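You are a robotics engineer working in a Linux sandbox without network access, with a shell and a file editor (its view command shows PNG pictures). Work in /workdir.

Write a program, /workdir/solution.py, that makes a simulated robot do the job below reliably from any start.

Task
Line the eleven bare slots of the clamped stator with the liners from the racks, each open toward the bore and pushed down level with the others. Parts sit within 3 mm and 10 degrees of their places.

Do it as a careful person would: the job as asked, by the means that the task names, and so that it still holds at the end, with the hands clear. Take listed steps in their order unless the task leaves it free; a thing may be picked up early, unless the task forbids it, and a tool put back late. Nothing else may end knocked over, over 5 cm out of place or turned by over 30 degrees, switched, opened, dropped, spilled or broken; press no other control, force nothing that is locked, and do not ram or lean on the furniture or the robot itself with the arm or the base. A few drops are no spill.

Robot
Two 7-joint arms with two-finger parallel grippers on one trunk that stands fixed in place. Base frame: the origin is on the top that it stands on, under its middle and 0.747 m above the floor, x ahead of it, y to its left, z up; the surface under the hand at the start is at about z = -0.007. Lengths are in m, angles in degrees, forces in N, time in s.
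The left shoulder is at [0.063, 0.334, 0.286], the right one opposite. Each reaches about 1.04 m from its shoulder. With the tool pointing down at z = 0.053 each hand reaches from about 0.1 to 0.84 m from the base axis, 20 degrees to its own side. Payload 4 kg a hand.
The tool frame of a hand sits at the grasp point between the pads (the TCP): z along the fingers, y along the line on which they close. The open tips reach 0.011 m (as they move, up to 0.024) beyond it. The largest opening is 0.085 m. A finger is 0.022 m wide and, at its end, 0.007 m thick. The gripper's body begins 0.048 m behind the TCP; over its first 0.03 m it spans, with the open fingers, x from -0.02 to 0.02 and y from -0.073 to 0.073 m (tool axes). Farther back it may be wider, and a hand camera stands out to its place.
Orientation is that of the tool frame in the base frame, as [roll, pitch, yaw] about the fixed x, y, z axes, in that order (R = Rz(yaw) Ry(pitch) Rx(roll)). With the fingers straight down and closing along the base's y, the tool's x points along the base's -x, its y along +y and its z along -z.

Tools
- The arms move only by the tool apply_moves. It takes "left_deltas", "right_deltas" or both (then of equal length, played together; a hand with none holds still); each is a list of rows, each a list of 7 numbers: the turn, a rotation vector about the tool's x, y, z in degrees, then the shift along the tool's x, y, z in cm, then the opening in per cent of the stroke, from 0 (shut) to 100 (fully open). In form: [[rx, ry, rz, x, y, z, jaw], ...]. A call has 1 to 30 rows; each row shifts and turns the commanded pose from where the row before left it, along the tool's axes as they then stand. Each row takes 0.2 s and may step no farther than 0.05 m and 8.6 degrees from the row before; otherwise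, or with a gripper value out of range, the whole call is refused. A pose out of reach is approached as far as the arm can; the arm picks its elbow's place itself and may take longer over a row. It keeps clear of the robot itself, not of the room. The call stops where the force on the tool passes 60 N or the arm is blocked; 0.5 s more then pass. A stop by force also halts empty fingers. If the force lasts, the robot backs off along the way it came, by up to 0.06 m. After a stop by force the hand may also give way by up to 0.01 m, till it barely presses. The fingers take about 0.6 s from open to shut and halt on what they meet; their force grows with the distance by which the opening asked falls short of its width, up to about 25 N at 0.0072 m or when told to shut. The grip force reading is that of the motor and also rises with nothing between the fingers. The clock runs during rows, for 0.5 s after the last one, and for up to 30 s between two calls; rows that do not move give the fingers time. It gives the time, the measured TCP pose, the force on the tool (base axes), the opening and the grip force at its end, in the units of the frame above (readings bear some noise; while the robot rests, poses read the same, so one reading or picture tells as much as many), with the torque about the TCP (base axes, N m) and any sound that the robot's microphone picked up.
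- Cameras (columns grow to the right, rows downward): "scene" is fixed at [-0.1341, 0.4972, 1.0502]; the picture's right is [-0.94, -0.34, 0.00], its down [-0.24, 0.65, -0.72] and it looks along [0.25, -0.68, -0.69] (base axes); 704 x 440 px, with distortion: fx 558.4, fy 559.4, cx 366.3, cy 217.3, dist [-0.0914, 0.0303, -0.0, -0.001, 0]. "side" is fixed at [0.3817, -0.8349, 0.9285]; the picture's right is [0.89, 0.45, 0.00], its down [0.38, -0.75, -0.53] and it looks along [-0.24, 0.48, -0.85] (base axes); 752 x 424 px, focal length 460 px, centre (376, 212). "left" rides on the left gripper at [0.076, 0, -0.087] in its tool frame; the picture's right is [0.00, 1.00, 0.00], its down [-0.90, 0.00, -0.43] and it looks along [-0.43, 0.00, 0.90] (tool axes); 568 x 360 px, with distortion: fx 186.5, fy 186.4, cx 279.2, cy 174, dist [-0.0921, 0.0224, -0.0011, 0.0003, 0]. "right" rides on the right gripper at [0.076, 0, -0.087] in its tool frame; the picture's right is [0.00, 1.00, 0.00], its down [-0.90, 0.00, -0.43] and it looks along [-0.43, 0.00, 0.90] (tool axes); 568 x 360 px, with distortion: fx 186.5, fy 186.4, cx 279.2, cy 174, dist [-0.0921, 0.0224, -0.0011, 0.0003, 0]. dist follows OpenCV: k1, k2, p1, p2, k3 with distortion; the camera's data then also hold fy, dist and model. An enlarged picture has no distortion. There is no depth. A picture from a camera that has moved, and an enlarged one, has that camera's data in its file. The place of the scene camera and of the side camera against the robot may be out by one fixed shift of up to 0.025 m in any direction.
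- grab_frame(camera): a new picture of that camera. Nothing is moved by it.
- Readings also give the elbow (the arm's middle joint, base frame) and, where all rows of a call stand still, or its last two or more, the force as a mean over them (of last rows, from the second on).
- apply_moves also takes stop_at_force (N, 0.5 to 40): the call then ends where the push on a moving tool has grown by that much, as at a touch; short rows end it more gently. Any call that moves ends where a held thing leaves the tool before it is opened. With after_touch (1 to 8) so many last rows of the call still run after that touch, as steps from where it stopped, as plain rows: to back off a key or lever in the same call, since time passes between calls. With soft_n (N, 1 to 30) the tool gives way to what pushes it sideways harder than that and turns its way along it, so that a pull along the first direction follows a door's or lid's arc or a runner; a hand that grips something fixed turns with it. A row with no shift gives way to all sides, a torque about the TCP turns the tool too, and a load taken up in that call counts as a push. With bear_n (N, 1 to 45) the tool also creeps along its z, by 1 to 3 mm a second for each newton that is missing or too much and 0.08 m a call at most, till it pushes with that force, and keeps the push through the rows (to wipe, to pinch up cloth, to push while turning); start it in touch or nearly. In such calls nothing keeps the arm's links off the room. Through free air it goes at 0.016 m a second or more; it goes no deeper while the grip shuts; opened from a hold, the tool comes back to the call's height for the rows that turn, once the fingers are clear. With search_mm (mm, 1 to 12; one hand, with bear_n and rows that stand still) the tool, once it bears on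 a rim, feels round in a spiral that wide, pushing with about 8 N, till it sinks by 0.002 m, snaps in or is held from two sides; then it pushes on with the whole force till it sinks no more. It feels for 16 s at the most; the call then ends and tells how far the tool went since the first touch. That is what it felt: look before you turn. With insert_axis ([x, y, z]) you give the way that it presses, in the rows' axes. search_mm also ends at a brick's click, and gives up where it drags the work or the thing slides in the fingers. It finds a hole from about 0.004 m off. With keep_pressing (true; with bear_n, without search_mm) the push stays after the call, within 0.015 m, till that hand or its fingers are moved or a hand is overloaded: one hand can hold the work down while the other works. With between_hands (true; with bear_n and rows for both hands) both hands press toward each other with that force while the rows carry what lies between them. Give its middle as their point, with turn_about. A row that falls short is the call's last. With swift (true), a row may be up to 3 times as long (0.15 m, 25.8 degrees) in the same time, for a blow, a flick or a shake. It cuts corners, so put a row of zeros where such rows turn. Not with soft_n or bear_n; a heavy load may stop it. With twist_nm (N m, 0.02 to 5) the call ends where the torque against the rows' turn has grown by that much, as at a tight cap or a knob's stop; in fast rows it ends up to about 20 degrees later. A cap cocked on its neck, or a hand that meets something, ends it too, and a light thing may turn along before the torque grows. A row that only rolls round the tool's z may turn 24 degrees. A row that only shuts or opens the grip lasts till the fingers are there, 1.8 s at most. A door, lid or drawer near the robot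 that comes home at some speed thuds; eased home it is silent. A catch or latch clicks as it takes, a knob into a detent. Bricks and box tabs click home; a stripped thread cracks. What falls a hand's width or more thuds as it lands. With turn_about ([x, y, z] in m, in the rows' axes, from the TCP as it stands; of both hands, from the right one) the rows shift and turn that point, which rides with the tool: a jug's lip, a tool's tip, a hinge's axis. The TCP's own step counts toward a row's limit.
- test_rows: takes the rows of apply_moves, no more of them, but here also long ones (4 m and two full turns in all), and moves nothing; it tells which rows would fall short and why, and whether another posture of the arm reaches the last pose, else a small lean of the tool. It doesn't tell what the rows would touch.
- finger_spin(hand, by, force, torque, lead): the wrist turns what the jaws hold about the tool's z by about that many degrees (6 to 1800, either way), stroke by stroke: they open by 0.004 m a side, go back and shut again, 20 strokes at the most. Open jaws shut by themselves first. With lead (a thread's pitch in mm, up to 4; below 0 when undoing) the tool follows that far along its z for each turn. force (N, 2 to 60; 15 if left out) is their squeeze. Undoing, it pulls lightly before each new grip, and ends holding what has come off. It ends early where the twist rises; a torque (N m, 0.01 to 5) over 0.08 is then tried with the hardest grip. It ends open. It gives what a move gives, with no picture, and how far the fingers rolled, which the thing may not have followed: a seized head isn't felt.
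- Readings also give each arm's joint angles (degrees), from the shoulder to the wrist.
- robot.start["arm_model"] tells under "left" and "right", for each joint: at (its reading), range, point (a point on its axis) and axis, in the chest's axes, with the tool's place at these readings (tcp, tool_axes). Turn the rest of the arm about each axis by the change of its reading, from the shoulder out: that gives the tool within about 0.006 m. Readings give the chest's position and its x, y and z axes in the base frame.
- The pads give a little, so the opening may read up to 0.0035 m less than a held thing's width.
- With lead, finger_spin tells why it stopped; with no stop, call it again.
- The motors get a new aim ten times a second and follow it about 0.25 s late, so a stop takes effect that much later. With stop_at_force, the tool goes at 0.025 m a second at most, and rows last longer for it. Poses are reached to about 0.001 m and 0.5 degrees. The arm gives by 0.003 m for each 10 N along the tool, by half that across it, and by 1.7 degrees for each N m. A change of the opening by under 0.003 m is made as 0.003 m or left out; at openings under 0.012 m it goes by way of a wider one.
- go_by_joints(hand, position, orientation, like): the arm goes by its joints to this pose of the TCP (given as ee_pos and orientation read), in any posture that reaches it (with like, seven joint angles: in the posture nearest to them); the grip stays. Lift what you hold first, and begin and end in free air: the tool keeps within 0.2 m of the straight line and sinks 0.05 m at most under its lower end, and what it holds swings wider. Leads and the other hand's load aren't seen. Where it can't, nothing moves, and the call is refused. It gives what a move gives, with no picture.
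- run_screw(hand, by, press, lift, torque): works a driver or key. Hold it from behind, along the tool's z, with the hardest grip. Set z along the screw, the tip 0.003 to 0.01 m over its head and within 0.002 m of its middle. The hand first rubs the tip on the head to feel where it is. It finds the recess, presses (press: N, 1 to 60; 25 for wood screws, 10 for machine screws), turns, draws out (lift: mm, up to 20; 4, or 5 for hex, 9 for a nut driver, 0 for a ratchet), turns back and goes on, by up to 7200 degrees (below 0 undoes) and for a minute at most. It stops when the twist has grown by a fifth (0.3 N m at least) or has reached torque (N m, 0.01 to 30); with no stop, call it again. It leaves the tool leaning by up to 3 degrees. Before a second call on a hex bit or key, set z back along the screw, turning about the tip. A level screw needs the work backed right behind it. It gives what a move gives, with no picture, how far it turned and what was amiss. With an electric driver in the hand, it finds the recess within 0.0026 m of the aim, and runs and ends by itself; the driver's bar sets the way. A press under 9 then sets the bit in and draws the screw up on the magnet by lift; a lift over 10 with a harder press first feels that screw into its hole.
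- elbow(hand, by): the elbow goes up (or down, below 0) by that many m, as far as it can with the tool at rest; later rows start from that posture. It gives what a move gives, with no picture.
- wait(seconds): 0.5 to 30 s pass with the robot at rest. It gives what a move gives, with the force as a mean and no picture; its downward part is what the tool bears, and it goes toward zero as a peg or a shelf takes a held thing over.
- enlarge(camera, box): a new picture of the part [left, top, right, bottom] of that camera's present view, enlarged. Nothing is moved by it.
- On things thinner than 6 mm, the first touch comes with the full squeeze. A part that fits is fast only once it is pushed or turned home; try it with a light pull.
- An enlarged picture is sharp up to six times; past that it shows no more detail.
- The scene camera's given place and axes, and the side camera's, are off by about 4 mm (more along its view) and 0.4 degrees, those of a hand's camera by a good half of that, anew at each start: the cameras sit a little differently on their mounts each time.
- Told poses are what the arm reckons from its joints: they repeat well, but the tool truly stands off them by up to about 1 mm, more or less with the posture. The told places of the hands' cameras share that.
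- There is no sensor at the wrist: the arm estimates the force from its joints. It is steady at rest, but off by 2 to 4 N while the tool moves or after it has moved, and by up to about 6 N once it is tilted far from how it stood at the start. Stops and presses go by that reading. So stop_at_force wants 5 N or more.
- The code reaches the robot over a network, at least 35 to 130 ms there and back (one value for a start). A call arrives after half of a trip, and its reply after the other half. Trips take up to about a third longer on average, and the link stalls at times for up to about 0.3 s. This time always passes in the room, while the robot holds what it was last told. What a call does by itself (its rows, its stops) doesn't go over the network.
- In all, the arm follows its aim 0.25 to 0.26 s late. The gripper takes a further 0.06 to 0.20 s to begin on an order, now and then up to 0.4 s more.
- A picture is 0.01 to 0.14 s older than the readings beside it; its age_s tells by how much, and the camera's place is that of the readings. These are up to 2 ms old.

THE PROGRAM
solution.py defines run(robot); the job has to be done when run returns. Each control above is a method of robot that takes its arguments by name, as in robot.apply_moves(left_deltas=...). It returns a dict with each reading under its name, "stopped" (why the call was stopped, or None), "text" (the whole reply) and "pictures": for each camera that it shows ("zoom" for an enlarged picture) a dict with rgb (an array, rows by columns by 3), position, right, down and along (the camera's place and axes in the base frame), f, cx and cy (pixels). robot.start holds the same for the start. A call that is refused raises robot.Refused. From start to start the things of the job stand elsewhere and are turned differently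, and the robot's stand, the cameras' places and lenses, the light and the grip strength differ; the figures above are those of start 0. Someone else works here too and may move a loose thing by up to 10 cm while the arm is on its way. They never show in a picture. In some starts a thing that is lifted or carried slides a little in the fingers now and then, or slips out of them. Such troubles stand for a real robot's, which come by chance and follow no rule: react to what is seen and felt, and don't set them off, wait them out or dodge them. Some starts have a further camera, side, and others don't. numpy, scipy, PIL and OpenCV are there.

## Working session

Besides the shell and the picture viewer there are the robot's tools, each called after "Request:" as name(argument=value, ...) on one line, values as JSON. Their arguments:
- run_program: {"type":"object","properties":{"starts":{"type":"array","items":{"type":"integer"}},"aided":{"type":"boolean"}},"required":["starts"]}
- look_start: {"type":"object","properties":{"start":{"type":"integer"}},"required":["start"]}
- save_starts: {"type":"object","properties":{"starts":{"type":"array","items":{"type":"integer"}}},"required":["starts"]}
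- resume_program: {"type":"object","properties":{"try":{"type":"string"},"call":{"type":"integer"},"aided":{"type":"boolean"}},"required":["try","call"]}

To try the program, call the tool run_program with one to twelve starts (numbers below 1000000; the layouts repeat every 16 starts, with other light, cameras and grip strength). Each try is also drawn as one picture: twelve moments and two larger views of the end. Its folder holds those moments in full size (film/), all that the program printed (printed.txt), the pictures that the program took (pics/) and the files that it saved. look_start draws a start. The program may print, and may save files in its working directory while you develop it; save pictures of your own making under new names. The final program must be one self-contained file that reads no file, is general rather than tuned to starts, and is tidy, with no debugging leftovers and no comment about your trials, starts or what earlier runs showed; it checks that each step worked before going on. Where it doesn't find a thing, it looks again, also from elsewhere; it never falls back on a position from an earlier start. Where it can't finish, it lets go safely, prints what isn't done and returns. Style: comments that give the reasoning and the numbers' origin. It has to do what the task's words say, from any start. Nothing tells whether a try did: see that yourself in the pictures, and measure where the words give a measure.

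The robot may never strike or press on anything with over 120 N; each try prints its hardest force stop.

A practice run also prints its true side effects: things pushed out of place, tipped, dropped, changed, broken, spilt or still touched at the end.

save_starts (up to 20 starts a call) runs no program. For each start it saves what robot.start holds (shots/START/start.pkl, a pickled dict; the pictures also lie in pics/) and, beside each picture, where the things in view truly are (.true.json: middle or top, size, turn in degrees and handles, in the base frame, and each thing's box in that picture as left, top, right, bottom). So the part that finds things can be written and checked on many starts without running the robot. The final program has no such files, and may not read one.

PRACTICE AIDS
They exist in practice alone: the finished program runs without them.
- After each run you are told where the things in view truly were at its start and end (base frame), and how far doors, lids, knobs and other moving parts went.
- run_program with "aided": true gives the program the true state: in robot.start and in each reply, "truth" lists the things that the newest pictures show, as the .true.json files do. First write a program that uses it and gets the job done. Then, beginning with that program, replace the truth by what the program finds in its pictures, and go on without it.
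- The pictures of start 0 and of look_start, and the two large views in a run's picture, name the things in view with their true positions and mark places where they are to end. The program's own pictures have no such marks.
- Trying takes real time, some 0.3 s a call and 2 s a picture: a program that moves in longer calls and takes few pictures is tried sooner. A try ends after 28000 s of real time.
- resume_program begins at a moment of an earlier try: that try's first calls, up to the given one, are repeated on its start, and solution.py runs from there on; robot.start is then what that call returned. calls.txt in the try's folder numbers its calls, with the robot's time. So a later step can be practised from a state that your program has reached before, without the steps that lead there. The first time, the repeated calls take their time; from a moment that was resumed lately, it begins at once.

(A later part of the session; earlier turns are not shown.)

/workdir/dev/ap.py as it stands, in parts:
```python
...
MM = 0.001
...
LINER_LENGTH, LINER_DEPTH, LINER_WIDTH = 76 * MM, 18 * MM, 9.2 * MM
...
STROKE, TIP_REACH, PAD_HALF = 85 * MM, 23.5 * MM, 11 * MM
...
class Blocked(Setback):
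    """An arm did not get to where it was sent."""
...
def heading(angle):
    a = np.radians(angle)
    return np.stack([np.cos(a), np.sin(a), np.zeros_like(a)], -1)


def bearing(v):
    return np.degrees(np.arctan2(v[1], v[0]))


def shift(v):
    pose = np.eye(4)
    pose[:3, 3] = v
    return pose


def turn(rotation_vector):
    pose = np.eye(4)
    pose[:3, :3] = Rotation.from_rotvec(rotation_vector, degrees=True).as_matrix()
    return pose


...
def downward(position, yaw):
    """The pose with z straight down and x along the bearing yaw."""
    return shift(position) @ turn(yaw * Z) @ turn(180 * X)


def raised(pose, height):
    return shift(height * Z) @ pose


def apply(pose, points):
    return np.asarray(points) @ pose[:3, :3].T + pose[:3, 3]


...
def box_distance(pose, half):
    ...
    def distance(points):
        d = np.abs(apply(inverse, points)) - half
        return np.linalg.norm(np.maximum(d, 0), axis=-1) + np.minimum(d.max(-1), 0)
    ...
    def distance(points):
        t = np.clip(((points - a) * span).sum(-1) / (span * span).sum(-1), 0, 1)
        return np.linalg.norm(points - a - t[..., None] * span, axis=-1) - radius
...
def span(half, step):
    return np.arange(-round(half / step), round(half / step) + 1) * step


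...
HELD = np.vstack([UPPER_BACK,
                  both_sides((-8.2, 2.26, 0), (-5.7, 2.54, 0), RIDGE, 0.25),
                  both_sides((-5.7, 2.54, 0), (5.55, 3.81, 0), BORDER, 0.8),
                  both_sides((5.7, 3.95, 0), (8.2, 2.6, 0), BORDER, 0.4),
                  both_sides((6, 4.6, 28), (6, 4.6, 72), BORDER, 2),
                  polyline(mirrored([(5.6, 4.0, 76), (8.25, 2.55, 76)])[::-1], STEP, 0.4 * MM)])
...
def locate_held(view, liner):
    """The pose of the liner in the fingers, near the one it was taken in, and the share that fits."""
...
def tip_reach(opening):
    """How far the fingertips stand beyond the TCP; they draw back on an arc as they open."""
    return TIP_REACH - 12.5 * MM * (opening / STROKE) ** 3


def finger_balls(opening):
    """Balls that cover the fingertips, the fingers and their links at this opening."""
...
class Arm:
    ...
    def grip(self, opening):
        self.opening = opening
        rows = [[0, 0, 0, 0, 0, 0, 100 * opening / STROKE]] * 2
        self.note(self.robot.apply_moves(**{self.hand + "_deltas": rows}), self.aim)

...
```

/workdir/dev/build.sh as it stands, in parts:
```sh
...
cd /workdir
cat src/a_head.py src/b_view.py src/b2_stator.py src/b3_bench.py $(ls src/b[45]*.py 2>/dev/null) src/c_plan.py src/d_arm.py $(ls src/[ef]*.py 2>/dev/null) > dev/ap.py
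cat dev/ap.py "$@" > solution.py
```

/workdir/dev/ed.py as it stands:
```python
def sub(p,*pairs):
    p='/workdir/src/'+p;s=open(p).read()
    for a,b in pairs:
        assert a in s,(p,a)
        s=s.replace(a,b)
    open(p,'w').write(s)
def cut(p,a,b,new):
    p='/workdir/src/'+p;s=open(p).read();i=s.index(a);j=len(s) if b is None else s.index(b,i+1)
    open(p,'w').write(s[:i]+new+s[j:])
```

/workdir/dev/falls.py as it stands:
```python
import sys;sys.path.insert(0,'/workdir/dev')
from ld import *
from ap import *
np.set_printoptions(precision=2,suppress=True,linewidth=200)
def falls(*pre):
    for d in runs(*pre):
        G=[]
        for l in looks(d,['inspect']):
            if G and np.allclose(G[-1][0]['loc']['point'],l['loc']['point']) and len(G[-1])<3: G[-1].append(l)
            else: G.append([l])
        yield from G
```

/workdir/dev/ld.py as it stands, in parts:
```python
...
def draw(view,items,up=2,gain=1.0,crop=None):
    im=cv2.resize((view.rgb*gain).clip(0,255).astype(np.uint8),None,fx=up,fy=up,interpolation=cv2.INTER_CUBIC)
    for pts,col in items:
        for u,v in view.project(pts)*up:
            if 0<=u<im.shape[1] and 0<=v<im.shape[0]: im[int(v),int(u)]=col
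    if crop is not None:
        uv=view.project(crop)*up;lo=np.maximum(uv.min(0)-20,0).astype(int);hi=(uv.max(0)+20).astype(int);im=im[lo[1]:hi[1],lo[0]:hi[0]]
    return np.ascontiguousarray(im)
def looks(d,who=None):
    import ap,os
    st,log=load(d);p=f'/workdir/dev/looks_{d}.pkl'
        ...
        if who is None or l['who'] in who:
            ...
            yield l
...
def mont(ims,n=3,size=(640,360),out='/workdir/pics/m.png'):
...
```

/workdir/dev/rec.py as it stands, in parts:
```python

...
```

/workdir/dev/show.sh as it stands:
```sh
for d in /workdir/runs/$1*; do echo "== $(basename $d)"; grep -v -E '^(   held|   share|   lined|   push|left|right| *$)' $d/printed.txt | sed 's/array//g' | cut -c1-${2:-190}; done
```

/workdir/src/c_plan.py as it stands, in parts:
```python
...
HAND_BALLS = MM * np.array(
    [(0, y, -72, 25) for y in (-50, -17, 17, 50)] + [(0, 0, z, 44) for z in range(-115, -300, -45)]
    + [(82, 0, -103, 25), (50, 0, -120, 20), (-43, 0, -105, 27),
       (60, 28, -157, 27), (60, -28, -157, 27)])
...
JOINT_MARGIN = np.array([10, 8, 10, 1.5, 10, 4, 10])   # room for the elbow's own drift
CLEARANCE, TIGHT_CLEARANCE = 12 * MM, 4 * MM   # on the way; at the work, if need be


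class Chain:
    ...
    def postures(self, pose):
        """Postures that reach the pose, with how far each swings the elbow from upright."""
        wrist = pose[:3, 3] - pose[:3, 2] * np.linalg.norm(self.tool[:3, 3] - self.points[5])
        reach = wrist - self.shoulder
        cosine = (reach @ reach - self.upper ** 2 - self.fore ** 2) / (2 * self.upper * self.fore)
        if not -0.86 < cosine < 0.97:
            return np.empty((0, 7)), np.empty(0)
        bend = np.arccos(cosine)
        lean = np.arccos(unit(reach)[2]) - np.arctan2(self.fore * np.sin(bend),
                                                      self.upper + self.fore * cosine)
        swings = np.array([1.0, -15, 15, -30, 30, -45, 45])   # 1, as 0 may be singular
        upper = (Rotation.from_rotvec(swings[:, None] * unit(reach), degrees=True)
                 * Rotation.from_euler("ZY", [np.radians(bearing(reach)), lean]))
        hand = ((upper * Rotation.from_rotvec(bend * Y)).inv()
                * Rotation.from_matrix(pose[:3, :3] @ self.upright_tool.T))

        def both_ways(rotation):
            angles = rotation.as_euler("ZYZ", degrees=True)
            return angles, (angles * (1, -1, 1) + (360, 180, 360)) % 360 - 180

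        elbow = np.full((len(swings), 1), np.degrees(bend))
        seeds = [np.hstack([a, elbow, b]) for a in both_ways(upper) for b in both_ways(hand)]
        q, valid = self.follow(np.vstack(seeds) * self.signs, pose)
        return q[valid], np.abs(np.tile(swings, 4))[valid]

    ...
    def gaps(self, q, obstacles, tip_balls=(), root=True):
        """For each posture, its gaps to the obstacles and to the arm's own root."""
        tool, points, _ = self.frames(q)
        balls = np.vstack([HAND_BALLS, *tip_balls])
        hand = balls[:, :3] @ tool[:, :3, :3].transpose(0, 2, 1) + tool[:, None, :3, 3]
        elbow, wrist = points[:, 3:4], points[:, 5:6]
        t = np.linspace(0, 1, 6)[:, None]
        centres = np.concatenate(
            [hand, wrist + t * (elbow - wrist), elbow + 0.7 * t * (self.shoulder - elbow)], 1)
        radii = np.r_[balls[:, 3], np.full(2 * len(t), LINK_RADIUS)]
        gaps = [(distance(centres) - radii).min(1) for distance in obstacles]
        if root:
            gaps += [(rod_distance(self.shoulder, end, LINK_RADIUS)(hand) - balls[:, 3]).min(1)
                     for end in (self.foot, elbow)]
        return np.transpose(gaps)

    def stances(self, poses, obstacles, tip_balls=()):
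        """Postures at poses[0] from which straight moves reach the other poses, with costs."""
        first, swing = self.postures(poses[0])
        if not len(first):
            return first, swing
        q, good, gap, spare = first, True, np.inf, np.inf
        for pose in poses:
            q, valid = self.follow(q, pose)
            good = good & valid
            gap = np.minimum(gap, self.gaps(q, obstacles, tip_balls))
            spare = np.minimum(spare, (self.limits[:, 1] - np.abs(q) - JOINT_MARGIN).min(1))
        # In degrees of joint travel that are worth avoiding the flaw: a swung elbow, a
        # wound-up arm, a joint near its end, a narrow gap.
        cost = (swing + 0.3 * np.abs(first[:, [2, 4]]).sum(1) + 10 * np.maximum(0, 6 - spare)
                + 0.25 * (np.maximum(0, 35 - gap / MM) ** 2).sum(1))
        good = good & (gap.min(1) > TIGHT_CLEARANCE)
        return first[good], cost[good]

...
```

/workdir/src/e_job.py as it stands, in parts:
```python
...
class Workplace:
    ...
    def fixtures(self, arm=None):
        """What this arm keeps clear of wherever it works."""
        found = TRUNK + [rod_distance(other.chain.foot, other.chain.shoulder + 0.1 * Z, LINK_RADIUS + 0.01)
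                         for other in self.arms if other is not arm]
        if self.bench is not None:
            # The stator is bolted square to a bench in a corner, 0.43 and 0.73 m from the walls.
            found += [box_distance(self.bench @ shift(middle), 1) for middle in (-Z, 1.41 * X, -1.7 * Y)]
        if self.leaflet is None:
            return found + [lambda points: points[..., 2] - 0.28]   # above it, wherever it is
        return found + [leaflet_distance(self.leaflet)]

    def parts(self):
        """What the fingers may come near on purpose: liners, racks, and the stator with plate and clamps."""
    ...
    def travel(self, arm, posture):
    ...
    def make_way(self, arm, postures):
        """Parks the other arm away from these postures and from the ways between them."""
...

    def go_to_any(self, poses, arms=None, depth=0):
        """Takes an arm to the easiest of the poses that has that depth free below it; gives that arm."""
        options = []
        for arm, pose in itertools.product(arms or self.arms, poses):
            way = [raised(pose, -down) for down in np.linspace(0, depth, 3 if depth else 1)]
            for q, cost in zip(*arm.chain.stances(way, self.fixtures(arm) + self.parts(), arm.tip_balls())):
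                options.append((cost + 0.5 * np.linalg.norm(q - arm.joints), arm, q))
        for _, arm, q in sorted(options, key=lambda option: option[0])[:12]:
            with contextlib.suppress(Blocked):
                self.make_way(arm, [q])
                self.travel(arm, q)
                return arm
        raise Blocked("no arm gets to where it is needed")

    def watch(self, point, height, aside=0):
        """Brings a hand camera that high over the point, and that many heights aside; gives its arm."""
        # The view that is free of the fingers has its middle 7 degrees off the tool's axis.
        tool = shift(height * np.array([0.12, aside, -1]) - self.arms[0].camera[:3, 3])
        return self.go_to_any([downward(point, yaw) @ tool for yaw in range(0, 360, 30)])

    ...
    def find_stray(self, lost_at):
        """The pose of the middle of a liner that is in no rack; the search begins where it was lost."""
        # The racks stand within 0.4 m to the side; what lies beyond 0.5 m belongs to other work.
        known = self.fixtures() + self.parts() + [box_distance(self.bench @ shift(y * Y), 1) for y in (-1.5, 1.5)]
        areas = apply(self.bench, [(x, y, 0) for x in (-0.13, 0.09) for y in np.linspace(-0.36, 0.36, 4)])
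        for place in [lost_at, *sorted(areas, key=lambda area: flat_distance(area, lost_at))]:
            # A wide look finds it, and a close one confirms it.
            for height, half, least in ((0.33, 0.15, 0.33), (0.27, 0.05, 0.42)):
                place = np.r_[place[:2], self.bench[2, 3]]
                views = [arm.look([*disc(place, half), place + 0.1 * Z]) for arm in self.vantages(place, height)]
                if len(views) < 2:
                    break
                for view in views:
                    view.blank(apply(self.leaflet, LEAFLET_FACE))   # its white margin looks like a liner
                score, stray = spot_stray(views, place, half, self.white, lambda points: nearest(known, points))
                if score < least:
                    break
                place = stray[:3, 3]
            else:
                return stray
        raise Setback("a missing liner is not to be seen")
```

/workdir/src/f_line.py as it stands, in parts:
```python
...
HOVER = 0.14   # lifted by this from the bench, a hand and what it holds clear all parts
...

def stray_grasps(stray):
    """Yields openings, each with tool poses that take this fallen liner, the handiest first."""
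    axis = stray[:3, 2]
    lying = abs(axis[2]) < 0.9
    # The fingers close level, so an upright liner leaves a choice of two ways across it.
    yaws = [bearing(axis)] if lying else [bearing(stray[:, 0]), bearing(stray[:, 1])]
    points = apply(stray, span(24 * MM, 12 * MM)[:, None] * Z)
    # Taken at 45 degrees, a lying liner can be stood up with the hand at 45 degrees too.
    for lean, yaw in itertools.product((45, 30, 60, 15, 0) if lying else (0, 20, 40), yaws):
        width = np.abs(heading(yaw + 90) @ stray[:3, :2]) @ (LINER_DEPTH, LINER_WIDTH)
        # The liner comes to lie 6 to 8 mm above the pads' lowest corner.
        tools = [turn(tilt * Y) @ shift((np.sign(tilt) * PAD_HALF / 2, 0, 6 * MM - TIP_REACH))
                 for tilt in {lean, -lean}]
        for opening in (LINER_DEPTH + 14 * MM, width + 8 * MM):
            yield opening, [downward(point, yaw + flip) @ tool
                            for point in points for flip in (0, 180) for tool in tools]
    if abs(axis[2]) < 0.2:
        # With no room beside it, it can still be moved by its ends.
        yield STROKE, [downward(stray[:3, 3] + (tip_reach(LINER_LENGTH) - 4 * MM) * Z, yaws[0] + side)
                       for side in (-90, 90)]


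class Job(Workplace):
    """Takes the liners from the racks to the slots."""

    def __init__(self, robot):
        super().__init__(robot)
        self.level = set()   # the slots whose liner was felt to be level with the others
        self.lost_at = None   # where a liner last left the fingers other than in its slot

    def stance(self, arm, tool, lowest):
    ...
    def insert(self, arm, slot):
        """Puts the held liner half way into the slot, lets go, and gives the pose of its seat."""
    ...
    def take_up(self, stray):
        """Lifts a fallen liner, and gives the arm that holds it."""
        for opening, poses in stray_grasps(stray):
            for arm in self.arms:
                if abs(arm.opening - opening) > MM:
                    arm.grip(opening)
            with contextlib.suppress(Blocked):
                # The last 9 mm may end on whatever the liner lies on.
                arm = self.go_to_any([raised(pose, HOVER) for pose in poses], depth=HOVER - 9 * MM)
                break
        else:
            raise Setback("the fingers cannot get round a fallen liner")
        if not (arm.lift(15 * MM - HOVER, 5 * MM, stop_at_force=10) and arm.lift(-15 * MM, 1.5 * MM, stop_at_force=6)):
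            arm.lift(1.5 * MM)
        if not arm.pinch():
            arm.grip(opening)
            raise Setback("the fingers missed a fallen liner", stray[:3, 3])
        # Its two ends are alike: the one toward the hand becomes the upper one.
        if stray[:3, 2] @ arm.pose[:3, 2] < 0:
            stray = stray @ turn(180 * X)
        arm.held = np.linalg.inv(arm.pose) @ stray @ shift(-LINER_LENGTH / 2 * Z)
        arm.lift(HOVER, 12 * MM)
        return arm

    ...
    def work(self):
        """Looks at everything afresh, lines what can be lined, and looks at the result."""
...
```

View /workdir/pics/m.png

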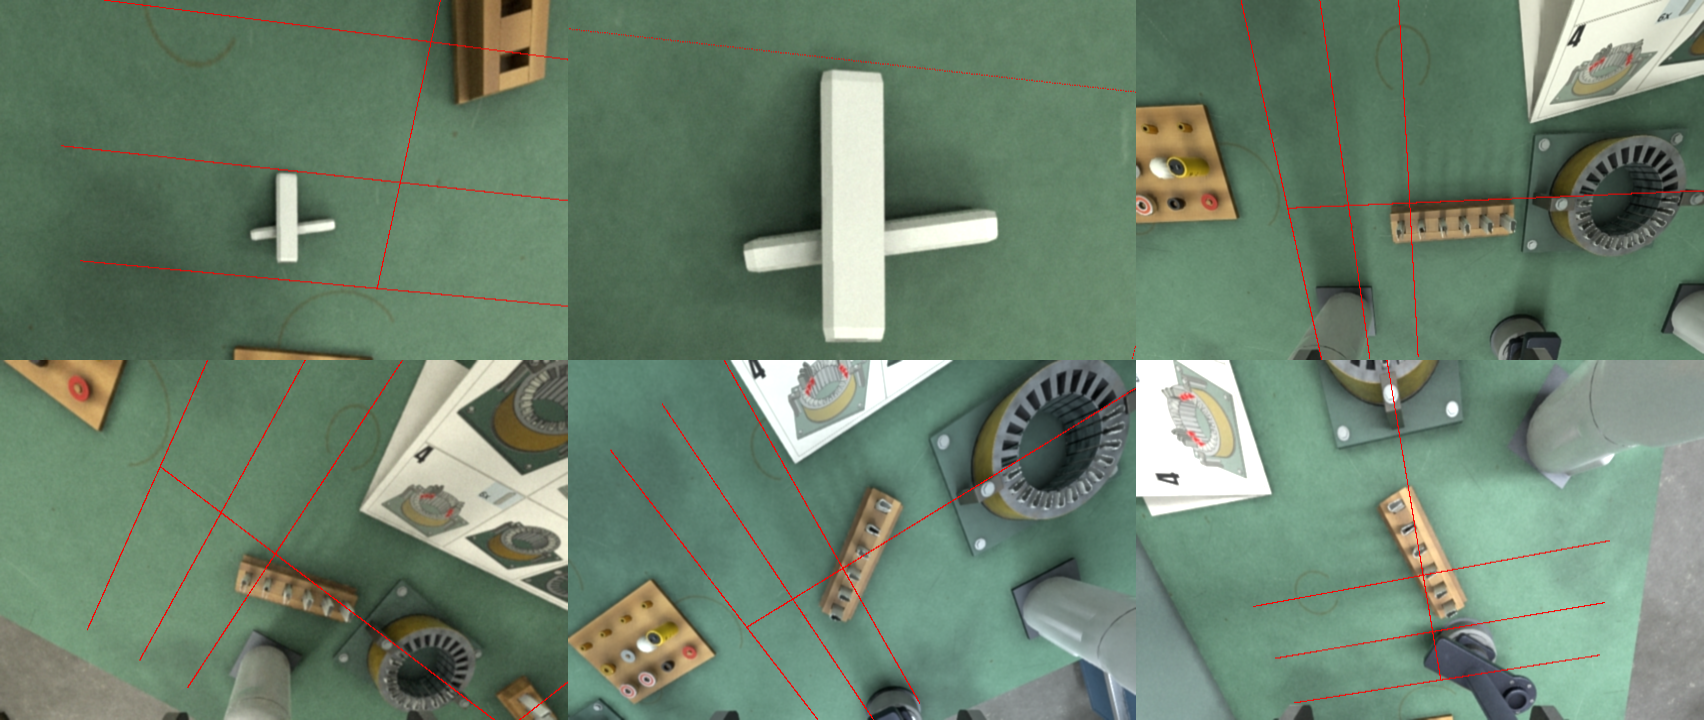

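```bash
cd /workdir && cat > /tmp/e4.py <<'E'
import sys; sys.path.insert(0,'/workdir/dev')
from ed import *
sub('e_job.py',
('''        # The racks stand within 0.4 m to the side; what lies beyond 0.5 m belongs to other work.
        known = self.fixtures() + self.parts() + [box_distance(self.bench @ shift(y * Y), 1) for y in (-1.5, 1.5)]
''','''        known = self.fixtures() + self.parts()
'''),
('''(-Z, 1.41 * X, -1.7 * Y)]
''','''(-Z, 1.41 * X, -1.7 * Y)]
            # Beyond 0.54 m to its sides come other work, up to 0.1 m high, and the bench's end.
            found += [box_distance(self.bench @ shift((0, y, -0.9)), 1) for y in (-1.54, 1.54)]
'''))
cut('e_job.py','    def go_to_any(','    def watch(','''    def go_to_any(self, poses, arms=None, depth=0, opening=None):
        """Takes an arm to the easiest of the poses that has that depth free below it; gives that arm."""
        options = []
        for arm in arms or self.arms:
            obstacles = self.fixtures(arm) + self.parts()
            tip_balls = arm.tip_balls() if opening is None else finger_balls(opening)
            for pose in poses:
                way = [raised(pose, -down) for down in np.linspace(0, depth, 4 if depth else 1)]
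                for q, cost in zip(*arm.chain.stances(way, obstacles, tip_balls)):
                    options.append((cost + 0.5 * np.linalg.norm(q - arm.joints), arm, q))
        for _, arm, q in sorted(options, key=lambda option: option[0])[:12]:
            with contextlib.suppress(Blocked):
                if opening is not None:
                    arm.grip(opening)
                self.make_way(arm, [q])
                self.travel(arm, q)
                return arm
        raise Blocked("no arm gets to where it is needed")

''')
sub('c_plan.py',('''        first, swing = self.postures(poses[0])
        if not len(first):
''','''        balls = np.vstack([HAND_BALLS, *tip_balls])
        if any((distance(apply(poses[-1], balls[:, :3])) < balls[:, 3]).any() for distance in obstacles):
            return NO_POSTURES
        first, swing = self.postures(poses[0])
        if not len(first):
'''),('            return first, swing\n','            return NO_POSTURES\n'),
('return np.empty((0, 7)), np.empty(0)','return NO_POSTURES'),
('''at the work, if need be
''','''at the work, if need be
NO_POSTURES = np.empty((0, 7)), np.empty(0)
'''))
cut('f_line.py','def stray_grasps(stray):','class Job(Workplace):','''def stray_grasps(stray):
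    """Yields openings, each with tool poses that take this fallen liner, the handiest first."""
    axis = stray[:3, 2]
    lying = abs(axis[2]) < 0.9
    # The fingers close level, so an upright liner leaves a choice of two ways across it.
    yaws = [bearing(axis)] if lying else [bearing(stray[:, 0]), bearing(stray[:, 1])]
    # Taken at 45 degrees, a lying liner can be stood up with the hand at 45 degrees too.
    leans = (45, 30, 60, 15, 0) if lying else (0, 20, 40)
    # Squarely about its middle if there is room, else by an end or askew: the pads will align it.
    slants = [(0, 0, 24), *itertools.product((0, -20, 20), (0, -30, 30), [36])]
    for (roll, skew, reach), lean, yaw in itertools.product(slants, leans, yaws):
        points = apply(stray, MM * span(reach, 12)[:, None] * Z)
        # The liner comes to lie 6 to 8 mm above the pads' lowest corner.
        tools = [turn(roll * X) @ turn(tilt * Y) @ shift((np.sign(tilt) * PAD_HALF / 2, 0, 6 * MM - TIP_REACH))
                 for tilt in {lean, -lean}]
        poses = [downward(point, yaw + skew + flip) @ tool for point in points for flip in (0, 180) for tool in tools]
        width = np.abs(heading(yaw + 90) @ stray[:3, :2]) @ (LINER_DEPTH, LINER_WIDTH)
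        for room in (LINER_DEPTH + 14 * MM, width + 8 * MM):
            yield room + 2 * PAD_HALF * np.tan(np.radians(abs(skew))), poses
    if abs(axis[2]) < 0.2:
        # With no room beside it, it can still be moved by both its ends.
        yield STROKE, [downward(stray[:3, 3] + (tip_reach(LINER_LENGTH) - 4 * MM) * Z, yaws[0] + side)
                       for side in (-90, 90)]


''')
sub('f_line.py',('''            for arm in self.arms:
                if abs(arm.opening - opening) > MM:
                    arm.grip(opening)
''',''),('depth=HOVER - 9 * MM)','None, HOVER - 9 * MM, opening)'))
E
python /tmp/e4.py && dev/build.sh dev/tr.py dev/rec.py; cd dev; sed -i "s/else 'x' if any.*/else '-'/" t47.py; timeout 550 python t47.py | grep Counter
```

```text
Counter({'ok': 58, '-': 2}) 9.85440969467163
Counter({'ok': 58, '-': 2}) 8.246209621429443
Counter({'ok': 60}) 8.408900260925293
Counter({'ok': 59, '-': 1}) 6.957496404647827
Counter({'ok': 60}) 5.182179927825928
Counter({'ok': 58, '-': 2}) 16.65666651725769
Counter({'ok': 58, '-': 2}) 11.803770542144775
```

Request:
run_program(starts=[32,33,34,35,36,37,38,39], aided=true)

```text
start 32: the program ran to its end; ended at 486 s after 302 calls; force stops 0; side effects: none; picture: runs/019_start32/film.png
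truly, at the start (base frame, m): short slot liner middle [0.25, -0.073, 0.043], turned -76.0 degrees; short slot liner middle [0.258, -0.104, 0.043], turned -76.0 degrees; short slot liner middle [0.265, -0.135, 0.043], turned -76.0 degrees; short slot liner middle [0.273, -0.166, 0.043], turned -76.0 degrees; short slot liner middle [0.28, -0.197, 0.043], turned -76.0 degrees; short slot liner middle [0.288, -0.228, 0.043], turned -76.0 degrees; short slot liner middle [0.223, -0.589, 0.043], turned -87.0 degrees; short slot liner middle [0.224, -0.621, 0.043], turned -87.0 degrees; short slot liner middle [0.226, -0.653, 0.043], turned -87.0 degrees; short slot liner middle [0.228, -0.685, 0.043], turned -87.0 degrees; short slot liner middle [0.23, -0.717, 0.043], turned -87.0 degrees; short liner rack middle [0.226, -0.653, 0.012], turned -87.0 degrees; yellow capacitor middle [0.351, 0.168, 0.035], turned -96.0 degrees; long brass nut middle [0.401, 0.163, 0.015], turned -96.0 degrees; long brass nut middle [0.407, 0.212, 0.015], turned -96.0 degrees; long liner rack middle [0.269, -0.151, 0.012], turned -76.0 degrees
truly, at the end (base frame, m): short slot liner middle [0.239, -0.377, 0.047], turned -22.0 degrees; short slot liner middle [0.252, -0.384, 0.047], turned -37.0 degrees; short slot liner middle [0.263, -0.395, 0.047], turned -51.0 degrees; short slot liner middle [0.275, -0.437, 0.047], turned -94.0 degrees; short slot liner middle [0.27, -0.408, 0.047], turned -66.0 degrees; short slot liner middle [0.275, -0.422, 0.047], turned -83.0 degrees; short slot liner middle [0.272, -0.452, 0.047], turned -110.0 degrees; short slot liner middle [0.264, -0.465, 0.047], turned -127.0 degrees; short slot liner middle [0.253, -0.476, 0.047], turned -141.0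 degrees; short slot liner middle [0.227, -0.488, 0.047], turned -171.0 degrees; short slot liner middle [0.241, -0.483, 0.047], turned -154.0 degrees

start 33: the program ran to its end; ended at 470 s after 292 calls; force stops 0; side effects: none; picture: runs/019_start33/film.png
truly, at the start (base frame, m): short slot liner middle [0.218, 0.177, 0.038], turned -77.0 degrees; short slot liner middle [0.226, 0.146, 0.038], turned -77.0 degrees; short slot liner middle [0.233, 0.114, 0.038], turned -77.0 degrees; short slot liner middle [0.241, 0.083, 0.038], turned -77.0 degrees; short slot liner middle [0.248, 0.052, 0.038], turned -77.0 degrees; short slot liner middle [0.255, 0.021, 0.038], turned -77.0 degrees; short slot liner middle [0.28, -0.374, 0.038], turned -104.0 degrees; short slot liner middle [0.272, -0.405, 0.038], turned -104.0 degrees; short slot liner middle [0.264, -0.436, 0.038], turned -104.0 degrees; short slot liner middle [0.256, -0.467, 0.038], turned -104.0 degrees; short slot liner middle [0.248, -0.498, 0.038], turned -104.0 degrees; lining leaflet middle [0.508, -0.119, 0.125], turned -82.0 degrees; short liner rack middle [0.264, -0.436, 0.007], turned -104.0 degrees; long liner rack middle [0.237, 0.099, 0.007], turned -77.0 degrees
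truly, at the end (base frame, m): short slot liner middle [0.259, -0.087, 0.042], turned -22.0 degrees; short slot liner middle [0.272, -0.095, 0.042], turned -35.0 degrees; short slot liner middle [0.283, -0.105, 0.042], turned -50.0 degrees; short slot liner middle [0.291, -0.118, 0.042], turned -66.0 degrees; short slot liner middle [0.295, -0.132, 0.042], turned -82.0 degrees; short slot liner middle [0.247, -0.198, 0.042], turned -169.0 degrees; short slot liner middle [0.296, -0.147, 0.042], turned -94.0 degrees; short slot liner middle [0.292, -0.162, 0.042], turned -112.0 degrees; short slot liner middle [0.284, -0.175, 0.042], turned -126.0 degrees; short slot liner middle [0.274, -0.185, 0.042], turned -141.0 degrees; short slot liner middle [0.262, -0.194, 0.042], turned -154.0 degrees

start 34: the program ran to its end; ended at 588 s after 328 calls; force stops 0; side effects: none; picture: runs/019_start34/film.png
truly, at the start (base frame, m): short slot liner middle [0.234, 0.197, 0.041], turned -100.0 degrees; short slot liner middle [0.229, 0.166, 0.041], turned -100.0 degrees; short slot liner middle [0.223, 0.134, 0.041], turned -100.0 degrees; short slot liner middle [0.218, 0.103, 0.041], turned -100.0 degrees; short slot liner middle [0.212, 0.071, 0.041], turned -100.0 degrees; short slot liner middle [0.207, 0.04, 0.041], turned -100.0 degrees; short slot liner middle [0.231, -0.384, 0.041], turned -88.0 degrees; short slot liner middle [0.232, -0.416, 0.041], turned -88.0 degrees; short slot liner middle [0.234, -0.448, 0.041], turned -88.0 degrees; short slot liner middle [0.235, -0.48, 0.041], turned -88.0 degrees; short slot liner middle [0.236, -0.512, 0.041], turned -88.0 degrees; short liner rack middle [0.234, -0.448, 0.01],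 turned -88.0 degrees; lining leaflet middle [0.515, -0.244, 0.128], turned -88.0 degrees
truly, at the end (base frame, m): short slot liner middle [0.274, -0.091, 0.045], turned -17.0 degrees; short slot liner middle [0.288, -0.097, 0.045], turned -31.0 degrees; short slot liner middle [0.3, -0.106, 0.045], turned -46.0 degrees; short slot liner middle [0.309, -0.118, 0.045], turned -61.0 degrees; short slot liner middle [0.315, -0.133, 0.045], turned -79.0 degrees; short slot liner middle [0.316, -0.148, 0.045], turned -91.0 degrees; short slot liner middle [0.299, -0.188, 0.045], turned 44.0 degrees; short slot liner middle [0.313, -0.162, 0.045], turned -106.0 degrees; short slot liner middle [0.308, -0.176, 0.045], turned -122.0 degrees; short slot liner middle [0.286, -0.197, 0.045], turned -152.0 degrees; short slot liner middle [0.272, -0.202, 0.045], turned -169.0 degrees

start 35: the program ran to its end; ended at 479 s after 285 calls; force stops 0; side effects: none; picture: runs/019_start35/film.png
truly, at the start (base frame, m): short slot liner middle [0.241, -0.018, 0.043], turned -55.0 degrees; short slot liner middle [0.259, -0.044, 0.043], turned -55.0 degrees; short slot liner middle [0.278, -0.071, 0.043], turned -55.0 degrees; short slot liner middle [0.296, -0.097, 0.043], turned -55.0 degrees; short slot liner middle [0.315, -0.123, 0.043], turned -55.0 degrees; short slot liner middle [0.333, -0.149, 0.043], turned -55.0 degrees; short slot liner middle [0.29, -0.546, 0.043], turned -65.0 degrees; short slot liner middle [0.304, -0.575, 0.043], turned -65.0 degrees; short slot liner middle [0.317, -0.604, 0.043], turned -65.0 degrees; short slot liner middle [0.33, -0.633, 0.043], turned -65.0 degrees; short slot liner middle [0.344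, -0.662, 0.043], turned -65.0 degrees; lining leaflet middle [0.529, -0.285, 0.129], turned -93.0 degrees; short liner rack middle [0.317, -0.604, 0.012], turned -65.0 degrees; long liner rack middle [0.287, -0.084, 0.012], turned -55.0 degrees
truly, at the end (base frame, m): short slot liner middle [0.301, -0.299, 0.047], turned -15.0 degrees; short slot liner middle [0.314, -0.305, 0.047], turned -30.0 degrees; short slot liner middle [0.326, -0.314, 0.047], turned -46.0 degrees; short slot liner middle [0.336, -0.326, 0.047], turned -60.0 degrees; short slot liner middle [0.34, -0.34, 0.047], turned -75.0 degrees; short slot liner middle [0.343, -0.355, 0.047], turned -89.0 degrees; short slot liner middle [0.341, -0.369, 0.047], turned -107.0 degrees; short slot liner middle [0.335, -0.383, 0.047], turned -118.0 degrees; short slot liner middle [0.326, -0.395, 0.047], turned -135.0 degrees; short slot liner middle [0.3, -0.411, 0.047], turned -165.0 degrees; short slot liner middle [0.314, -0.405, 0.047], turned -151.0 degrees; lining leaflet middle [0.529, -0.285, 0.129], turned -93.0 degrees

start 36: the program ran to its end; ended at 684 s after 380 calls; force stops 0; side effects: none; picture: runs/019_start36/film.png
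truly, at the start (base frame, m): short slot liner middle [0.265, 0.315, 0.041], turned -97.0 degrees; short slot liner middle [0.261, 0.283, 0.041], turned -97.0 degrees; short slot liner middle [0.257, 0.251, 0.041], turned -97.0 degrees; short slot liner middle [0.253, 0.22, 0.041], turned -97.0 degrees; short slot liner middle [0.249, 0.188, 0.041], turned -97.0 degrees; short slot liner middle [0.244, 0.156, 0.041], turned -97.0 degrees; short slot liner middle [0.251, -0.264, 0.041], turned -120.0 degrees; short slot liner middle [0.235, -0.292, 0.041], turned -120.0 degrees; short slot liner middle [0.219, -0.319, 0.041], turned -120.0 degrees; short slot liner middle [0.203, -0.347, 0.041], turned -120.0 degrees; short slot liner middle [0.187, -0.374, 0.041], turned -120.0 degrees; lining leaflet middle [0.477, -0.215, 0.127], turned -96.0 degrees; long liner rack middle [0.255, 0.235, 0.01], turned -97.0 degrees; short liner rack middle [0.219, -0.319, 0.01], turned -120.0 degrees
truly, at the end (base frame, m): short slot liner middle [0.237, -0.008, 0.045], turned -21.0 degrees; short slot liner middle [0.25, -0.015, 0.045], turned -34.0 degrees; short slot liner middle [0.261, -0.026, 0.045], turned 129.0 degrees; short slot liner middle [0.268, -0.039, 0.045], turned -67.0 degrees; short slot liner middle [0.273, -0.053, 0.045], turned -82.0 degrees; short slot liner middle [0.272, -0.068, 0.045], turned -94.0 degrees; short slot liner middle [0.269, -0.083, 0.045], turned -111.0 degrees; short slot liner middle [0.251, -0.107, 0.045], turned -141.0 degrees; short slot liner middle [0.238, -0.115, 0.045], turned -157.0 degrees; short slot liner middle [0.224, -0.119, 0.045], turned -172.0 degrees; short slot liner middle [0.262, -0.096, 0.045], turned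 -127.0 degrees; lining leaflet middle [0.477, -0.215, 0.127], turned -96.0 degrees; short liner rack middle [0.219, -0.319, 0.01], turned -120.0 degrees

start 37: the program ran to its end; ended at 507 s after 283 calls; force stops 0; side effects: none; picture: runs/019_start37/film.png
truly, at the start (base frame, m): short slot liner middle [0.226, 0.053, 0.037], turned -60.0 degrees; short slot liner middle [0.242, 0.026, 0.037], turned -60.0 degrees; short slot liner middle [0.258, -0.002, 0.037], turned -60.0 degrees; short slot liner middle [0.274, -0.029, 0.037], turned -60.0 degrees; short slot liner middle [0.291, -0.057, 0.037], turned -60.0 degrees; short slot liner middle [0.307, -0.085, 0.037], turned -60.0 degrees; short slot liner middle [0.22, -0.538, 0.037], turned -69.0 degrees; short slot liner middle [0.232, -0.567, 0.037], turned -69.0 degrees; short slot liner middle [0.243, -0.597, 0.037], turned -69.0 degrees; short slot liner middle [0.254, -0.627, 0.037], turned -69.0 degrees; short slot liner middle [0.266, -0.657, 0.037], turned -69.0 degrees; lining leaflet middle [0.539, -0.149, 0.123], turned -73.0 degrees; short liner rack middle [0.243, -0.597, 0.006], turned -69.0 degrees; long liner rack middle [0.266, -0.016, 0.006], turned -60.0 degrees
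truly, at the end (base frame, m): short slot liner middle [0.293, -0.24, 0.041], turned -8.0 degrees; short slot liner middle [0.307, -0.244, 0.041], turned -23.0 degrees; short slot liner middle [0.32, -0.252, 0.041], turned -39.0 degrees; short slot liner middle [0.331, -0.263, 0.041], turned -53.0 degrees; short slot liner middle [0.338, -0.276, 0.041], turned -69.0 degrees; short slot liner middle [0.341, -0.291, 0.041], turned -84.0 degrees; short slot liner middle [0.34, -0.306, 0.041], turned -100.0 degrees; short slot liner middle [0.336, -0.32, 0.041], turned -115.0 degrees; short slot liner middle [0.328, -0.333, 0.041], turned -129.0 degrees; short slot liner middle [0.317, -0.343, 0.041], turned -145.0 degrees; short slot liner middle [0.304, -0.35, 0.041], turned -160.0 degrees

start 38: the program ran to its end; ended at 649 s after 359 calls; force stops 0; side effects: none; picture: runs/019_start38/film.png
truly, at the start (base frame, m): short slot liner middle [0.231, 0.446, 0.038], turned -87.0 degrees; short slot liner middle [0.232, 0.414, 0.038], turned -87.0 degrees; short slot liner middle [0.234, 0.382, 0.038], turned -87.0 degrees; short slot liner middle [0.235, 0.35, 0.038], turned -87.0 degrees; short slot liner middle [0.237, 0.318, 0.038], turned -87.0 degrees; short slot liner middle [0.238, 0.287, 0.038], turned -87.0 degrees; short slot liner middle [0.28, -0.09, 0.038], turned -112.0 degrees; short slot liner middle [0.268, -0.119, 0.038], turned -112.0 degrees; short slot liner middle [0.256, -0.149, 0.038], turned -112.0 degrees; short slot liner middle [0.244, -0.179, 0.038], turned -112.0 degrees; short slot liner middle [0.231, -0.208, 0.038], turned -112.0 degrees; lining leaflet middle [0.463, 0.18, 0.125], turned -78.0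 degrees; short liner rack middle [0.256, -0.149, 0.007], turned -112.0 degrees; long liner rack middle [0.234, 0.366, 0.007], turned -87.0 degrees; long brass nut middle [0.326, 0.742, 0.01], turned -90.0 degrees; yellow capacitor middle [0.276, 0.742, 0.03], turned -90.0 degrees
truly, at the end (base frame, m): short slot liner middle [0.248, 0.092, 0.042], turned 46.0 degrees; short slot liner middle [0.262, 0.147, 0.042], turned -75.0 degrees; short slot liner middle [0.248, 0.173, 0.042], turned -46.0 degrees; short slot liner middle [0.265, 0.132, 0.042], turned -93.0 degrees; short slot liner middle [0.222, 0.188, 0.042], turned -14.0 degrees; short slot liner middle [0.236, 0.182, 0.042], turned -30.0 degrees; short slot liner middle [0.257, 0.161, 0.042], turned -62.0 degrees; short slot liner middle [0.263, 0.118, 0.042], turned -106.0 degrees; short slot liner middle [0.257, 0.103, 0.042], turned -120.0 degrees; short slot liner middle [0.235, 0.082, 0.042], turned -151.0 degrees; short slot liner middle [0.221, 0.076, 0.042], turned -164.0 degrees

start 39: the program ran to its end; ended at 453 s after 274 calls; force stops 0; side effects: none; picture: runs/019_start39/film.png
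truly, at the start (base frame, m): short slot liner middle [0.515, 0.412, 0.043], turned -137.0 degrees; short slot liner middle [0.492, 0.39, 0.043], turned -137.0 degrees; short slot liner middle [0.468, 0.367, 0.043], turned -137.0 degrees; short slot liner middle [0.445, 0.345, 0.043], turned -137.0 degrees; short slot liner middle [0.422, 0.323, 0.043], turned -137.0 degrees; short slot liner middle [0.399, 0.301, 0.043], turned -137.0 degrees; short slot liner middle [0.193, -0.073, 0.043], turned -158.0 degrees; short slot liner middle [0.164, -0.085, 0.043], turned -158.0 degrees; short slot liner middle [0.134, -0.097, 0.043], turned -158.0 degrees; short slot liner middle [0.104, -0.108, 0.043], turned -158.0 degrees; short slot liner middle [0.075, -0.12, 0.043], turned -158.0 degrees; lining leaflet middle [0.495, 0.035, 0.13], turned -127.0 degrees; long liner rack middle [0.457, 0.356, 0.012], turned -137.0 degrees; short liner rack middle [0.134, -0.097, 0.012], turned -158.0 degrees
truly, at the end (base frame, m): short slot liner middle [0.327, 0.17, 0.047], turned -57.0 degrees; short slot liner middle [0.334, 0.156, 0.047], turned -70.0 degrees; short slot liner middle [0.336, 0.141, 0.047], turned -84.0 degrees; short slot liner middle [0.336, 0.126, 0.047], turned -102.0 degrees; short slot liner middle [0.331, 0.112, 0.047], turned -115.0 degrees; short slot liner middle [0.323, 0.099, 0.047], turned -128.0 degrees; short slot liner middle [0.312, 0.089, 0.047], turned -147.0 degrees; short slot liner middle [0.298, 0.082, 0.047], turned -162.0 degrees; short slot liner middle [0.284, 0.08, 0.047], turned -177.0 degrees; short slot liner middle [0.269, 0.08, 0.047], turned 169.0 degrees; short slot liner middle [0.254, 0.085, 0.047], turned 155.0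 degrees; lining leaflet middle [0.495, 0.035, 0.13], turned -127.0 degrees
```

```bash
cd /workdir; ls runs/019_start32; dev/show.sh 019 150 | head -80
```

```text
calls.txt
film
film.png
looks.pkl
pics
printed.txt
rec.pkl
solution.py
== 019_start32
   !! slid 36 [ 0.4 -0.3  0.3  0.4] err [ 0.1 -0.7  0.3 -3. ] 0
   !! slid 84 [ 0.1 -0.4  0.  -0.1] err [-0.2 -1.1  0.2 -5.9] 0
   !! slid 197 [0.2 0.2 0.4 0.4] err [0.2 0.7 0.6 6. ] 0
   !! 200 325.6 move<lift<insert<line_slots stopped in row 7 (right hand): the force on the tool changed by  [-0.6, -0.2, 0.0] 0.0092 [ 0.3 -0.4  2.6]
   !! slid 271 [ 0.6 -0.3  0.1  0.5] err [0.3 0.1 0.3 6.5] 0
   !! 274 442.0 move<lift<insert<line_slots stopped in row 7 (left hand): the force on the tool changed by a [1.7, 2.3, -1.0] 0.0092 [-0.2 -0.5  5.4] 
   !! slid 277 [-0.  -0.4 -0.   0.7] err [-0.3  0.   0.2  6.7] 0
   !! 282 449.7 move<lift<insert<line_slots stopped in row 7 (left hand): the force on the tool changed by a [1.9, 0.5, 0.4] 0.0092 [-0.1  0.5  3.8] 
All slots are lined.
== 019_start33
   !! slid 37 [ 0.1 -0.1 -0.   0.3] err [ 0.3 -0.3  0.  -2.7] 0
   !! slid 110 [ 0.8 -0.2 -0.2 -0.2] err [-1.4 -0.4 -4.  -2. ] 0
   !! slid 138 [ 0.6  0.3 -0.   0.2] err [ 0.5 -0.3  0.1 -7.1] 1
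   !! slid 203 [ 1.2 -1.2 -0.1 -5.6] err [ 0.5 -1.1 -0.5 -1.8] 0
   !! slid 205 [ 1.7 -0.7 -1.  -5.3] err [ 0.8 -0.4 -1.3  0.5] 0
   !! slid 252 [ 0.2 -0.6  0.5 -0.7] err [ 0.1 -0.8  0.6 -4.3] 0
   !! slid 273 [0.1 0.2 0.3 0.1] err [-0.1 -0.3  0.1 -4.5] 1
All slots are lined.
== 019_start34
   !! 102 173.8 take_posture<travel<line_slots<work stopped (right hand): the held thing left the tool; the commande [0.6, 1.3, -0.8] 0.0 [ -22.6 -125
Setback: a liner slipped out of the fingers.
  stray 124 3 0.67 [ 296.28 -276.48    7.21] tilt 77.5 (([-0.28,  0.48, -1.21]), 81)
  stray 130 3 0.88 [ 296.41 -275.84    6.46] tilt 79.9 (([-0.41, -0.16, -0.46]), 81)
  took 136 right 0.0173 45.0 [ 0.82 -0.    0.57]
   !! 142 258.8 move<lift<put_down<g stopped in row 16 (right hand): the force on the tool changed by [0.7, 0.6, -1.9] 0.0173 [-0.   1.   8.2] 
  put 144 55.0 [ 0.1  -0.4   0.04]
   !! slid 200 [  0.3   0.5  -0.3 179.8] err [  0.4   0.5  -0.5 179.7] 180
   !! slid 202 [   0.1    0.7   -0.1 -179.7] err [ -0.    0.7   0.1 180. ] 180
   !! slid 221 [ 0.6  0.6 -0.5  4. ] err [-0.   0.4 -0.5 -0.4] 0
   !! slid 223 [0.2 1.  0.7 3.6] err [-0.3  0.7  0.7  0. ] 0
   !! slid 312 [ 0.2  0.7 -0.   5.1] err [-0.   0.5  0.4  3.5] 1
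   !! slid 314 [ 0.2  0.7 -0.8  5.5] err [ 0.   0.3 -0.4  1.8] 0
All slots are lined.
== 019_start35
   !! slid 245 [ 0.2  0.4  0.1 -0.1] err [ 0.   0.1 -0.1 -3.2] 0
All slots are lined.
== 019_start36
   !! slid 60 [ 1.5 -0.3 -0.6 -6.1] err [ 0.7  0.2 -0.7  0.2] 1
   !! slid 196 [-0.2  0.8 -0.5  5.2] err [-0.4  0.5 -0.5  1.8] 0
   !! slid 198 [-0.1  1.1 -0.2  4.9] err [-0.4  0.7 -0.1  0.4] 0
   !! 222 386.1 take_posture<travel<line_slots<work stopped (right hand): the held thing left the tool; the commande [2.5, -0.1, -1.4] 0.0 [ 21.2 122.
Setback: a liner slipped out of the fingers.
  stray 244 3 0.82 [307.3   75.17   4.78] tilt 80.5 (([-0.3 ,  0.83, -0.78]), 81)
  stray 250 3 0.92 [306.96  76.01   4.97] tilt 78.1 (([ 0.04, -0.01, -0.97]), 81)
  took 257 left 0.0164 45.0 [0.84 0.   0.55]
   !! 271 463.5 move<lift<put_down<g stopped in row 15 (left hand): the force on the tool changed by  [1.1, -0.4, 1.8] 0.0164 [-0.2  0.2  9.2] 
  put 273 33.0 [0.14 0.24 0.01]
  stray 288 3 0.79 [379.83 162.44  -0.1 ] tilt 90.0 (([ 0.17, -0.44, -0.9 ]), 90)
  stray 294 3 0.87 [380.04 162.5   -0.08] tilt 90.0 (([-0.04, -0.5 , -0.92]), 90)
  took 301 left 0.0164 45.0 [-0.7   0.    0.71]
   !! 304 544.4 move<lift<put_down<g stopped in row 18 (left hand): the force on the tool changed by  [1.6, -1.1, 2.5] 0.0164 [ 0.1 -0.6  7.1] 
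  put 306 45.0 [0.14 0.36 0.04]
   !! slid 317 [   1.    -1.2    0.  -179.4] err [  0.8  -1.4  -0.1 178.3] 180
   !! slid 319 [   0.2   -0.9    0.3 -179.5] err [   0.1   -0.9    0.  -179.8] 180
All slots are lined.
== 019_start37
   !! slid 124 [ 1.4  0.3 -0.5  5.4] err [ 1.1  0.4 -0.8  3. ] 0
   !! slid 126 [ 0.8  0.3 -1.   5.9] err [ 0.3  0.  -1.   0.3] 0
   !! slid 148 [0.5 0.  0.7 0.3] err [0.1 0.5 0.5 3.6] 0
   !! slid 173 [-0.7 -0.   0.6  0.3] err [-0.3  0.3  0.8  3.6] 0
   !! slid 266 [-0.4  0.5 -0.5  0.8] err [-0.4  0.9 -0.5  3.3] 0
All slots are lined.
== 019_start38
   !! slid 59 [ 0.7 -0.3 -0.9 -5.4] err [ 0.5  0.  -0.6  0.2] 0
   !! slid 61 [ 0.8  0.2 -0.8 -5.4] err [ 0.7  0.5 -0.8 -0.3] 0
   !! 79 142.2 take_posture<travel<line_slots<work stopped (left hand): the held thing left the tool; the commanded [-1.0, 1.3, 2.6] 0.0 [14.  31.1 -1
Setback: a liner slipped out of the fingers.
  stray 102 3 0.67 [303.6  210.93   8.81] tilt 73.4 (([-0.6 ,  0.07, -2.81]), 74)
  stray 110 3 0.82 [303.83 211.19   7.48] tilt 72.0 (([-0.83, -0.19, -1.48]), 74)
  took 116 right 0.0164 30.0 [0.98 0.   0.2 ]
   !! 119 227.5 move<lift<put_down<g stopped in row 15 (right hand): the force on the tool changed by [-0.3, -1.2, 0.8] 0.0164 [-0.2  0.5  8.7] 
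  put 121 11.0 [ 0.14 -0.4   0.01]
  stray 133 3 0.8 [ 346.1  -267.82   -0.56] tilt 90.0 (([ 1.9 , -0.18, -3.44]), 90)
  stray 139 3 0.96 [ 346.18 -268.09   -0.99] tilt 90.0 (([ 1.82,  0.09, -3.01]), 90)
  took 145 right 0.0164 45.0 [0.71 0.   0.71]
   !! 148 291.1 move<lift<put_down<g stopped in row 18 (right hand): the force on the tool changed by [-1.1, 0.7, 0.0] 0.0164 [-0.2 -0.3  7.8] 
  put 150 45.0 [ 0.14 -0.44  0.04]
   !! slid 161 [ 0.7 -0.2 -1.2  5. ] err [ 0.8 -0.6 -1.   0.9] 1
   !! slid 163 [-0.3 -0.5 -0.5  5.4] err [-0.2 -1.  -0.2 -0.6] 0
```

```bash
cd /workdir/dev && cat t29.py | head -30; cat > t48.py <<'E'
from falls import *
ims=[]
for d,I in (('019_start32',(84,197,271,277)),('019_start33',(110,138))):
  for l in looks(d,['sight']):
    if l['i'] in I:
        v=l['view']; L0=l['loc']['liner']; L,s=locate_held(v,L0); print(s)
        crop=apply(L0,MM*np.array([(-10,-7,0),(10,7,0),(10,-6,76),(10,6,76)]))
        for items in ([],[(apply(L,HELD[:,:3]),(255,0,0)),(apply(L0,HELD[:,:3]),(0,255,0))]):
            ims.append(draw(v,items,up=2,gain=1.3,crop=crop))
mont(ims,6,(280,520))
E
python t48.py
```

```text
from falls import *
D=pickle.load(open('/tmp/sights.pkl','rb'))
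def both(a,b,look,sp): return np.vstack([polyline(MM*np.array([a,b])*(1,s,1),look,sp*MM) for s in(-1,1)])
BACK=polyline(mirrored([(7.85, 2.2, 0)]), BORDER, 0.3 * MM)
TIPS=both((-8.2,2.26,0),(-5.7,2.54,0),RIDGE,.25)
CH=both((5.7,3.95,0),(8.2,2.6,0),BORDER,.4)
LEG=both((-5.7,2.54,0),(5.55,3.81,0),BORDER,.8)
LEGR=both((-5.7,2.54,0),(5.55,3.81,0),RIDGE,1.6)
FREE=lambda y:both((-9,y,2),(-9,y,12),BORDER,.8)
base=[TIPS,CH,BACK,LOWER_END,flanks(28,72)]
OUT={'leg':np.vstack(base+[LEG]),'f2.4':np.vstack(base+[FREE(2.4)]),'f2.6':np.vstack(base+[FREE(2.6)]),'all':np.vstack(base+[LEG,FREE(2.5)]),'all+':np.vstack(base+[LEG,LEGR,FREE(2.5)])}
pinch=MM*np.array([5.8,0,12])
def one(i):
    l=D[i];v=l['view'];v.rgb=v.rgb.astype(np.float32);out=[]
    expected=l['nominal']@shift(pinch)
    o=OUT['all']-np.r_[pinch,0,0,0,0]
    g0=best_match(v,o[::2],variations(expected,z=span(8*MM,.4*MM),ry=span(8,.25),rz=span(5,5)),reach=2,full=.3)
    g0=g0@turn(-turn_between(expected,g0)[2]*Z)
    for name,O in OUT.items():
        o=O-np.r_[pinch,0,0,0,0]
        g=best_match(v,o,variations(g0,y=span(.8*MM,.2*MM),rx=span(.9,.3),rz=span(10,1)),reach=1.5,full=.15)
        F,s=fit(v,o,g,(.6,.5,.6,.7,1,5),(.6,.4),expected);F=F@shift(-pinch)
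        e=(l['t']['centre']-apply(F,.038*Z))@F[:3,:3]*1e3
        out.append([*e,(l['t']['yaw']+90-bearing(F[:,0])+180)%360-180,s])
    v.rgb=None
    return out
from multiprocessing import Pool
R=np.array(Pool(2).map(one,range(len(D))))
tw=np.array([abs(l['twist'])>3 for l in D]);first=np.array([l['first'] for l in D])
for j,k in enumerate(OUT):
0.66
0.6866666666666666
0.6733333333333333
0.72
0.38666666666666666
0.6333333333333333
```

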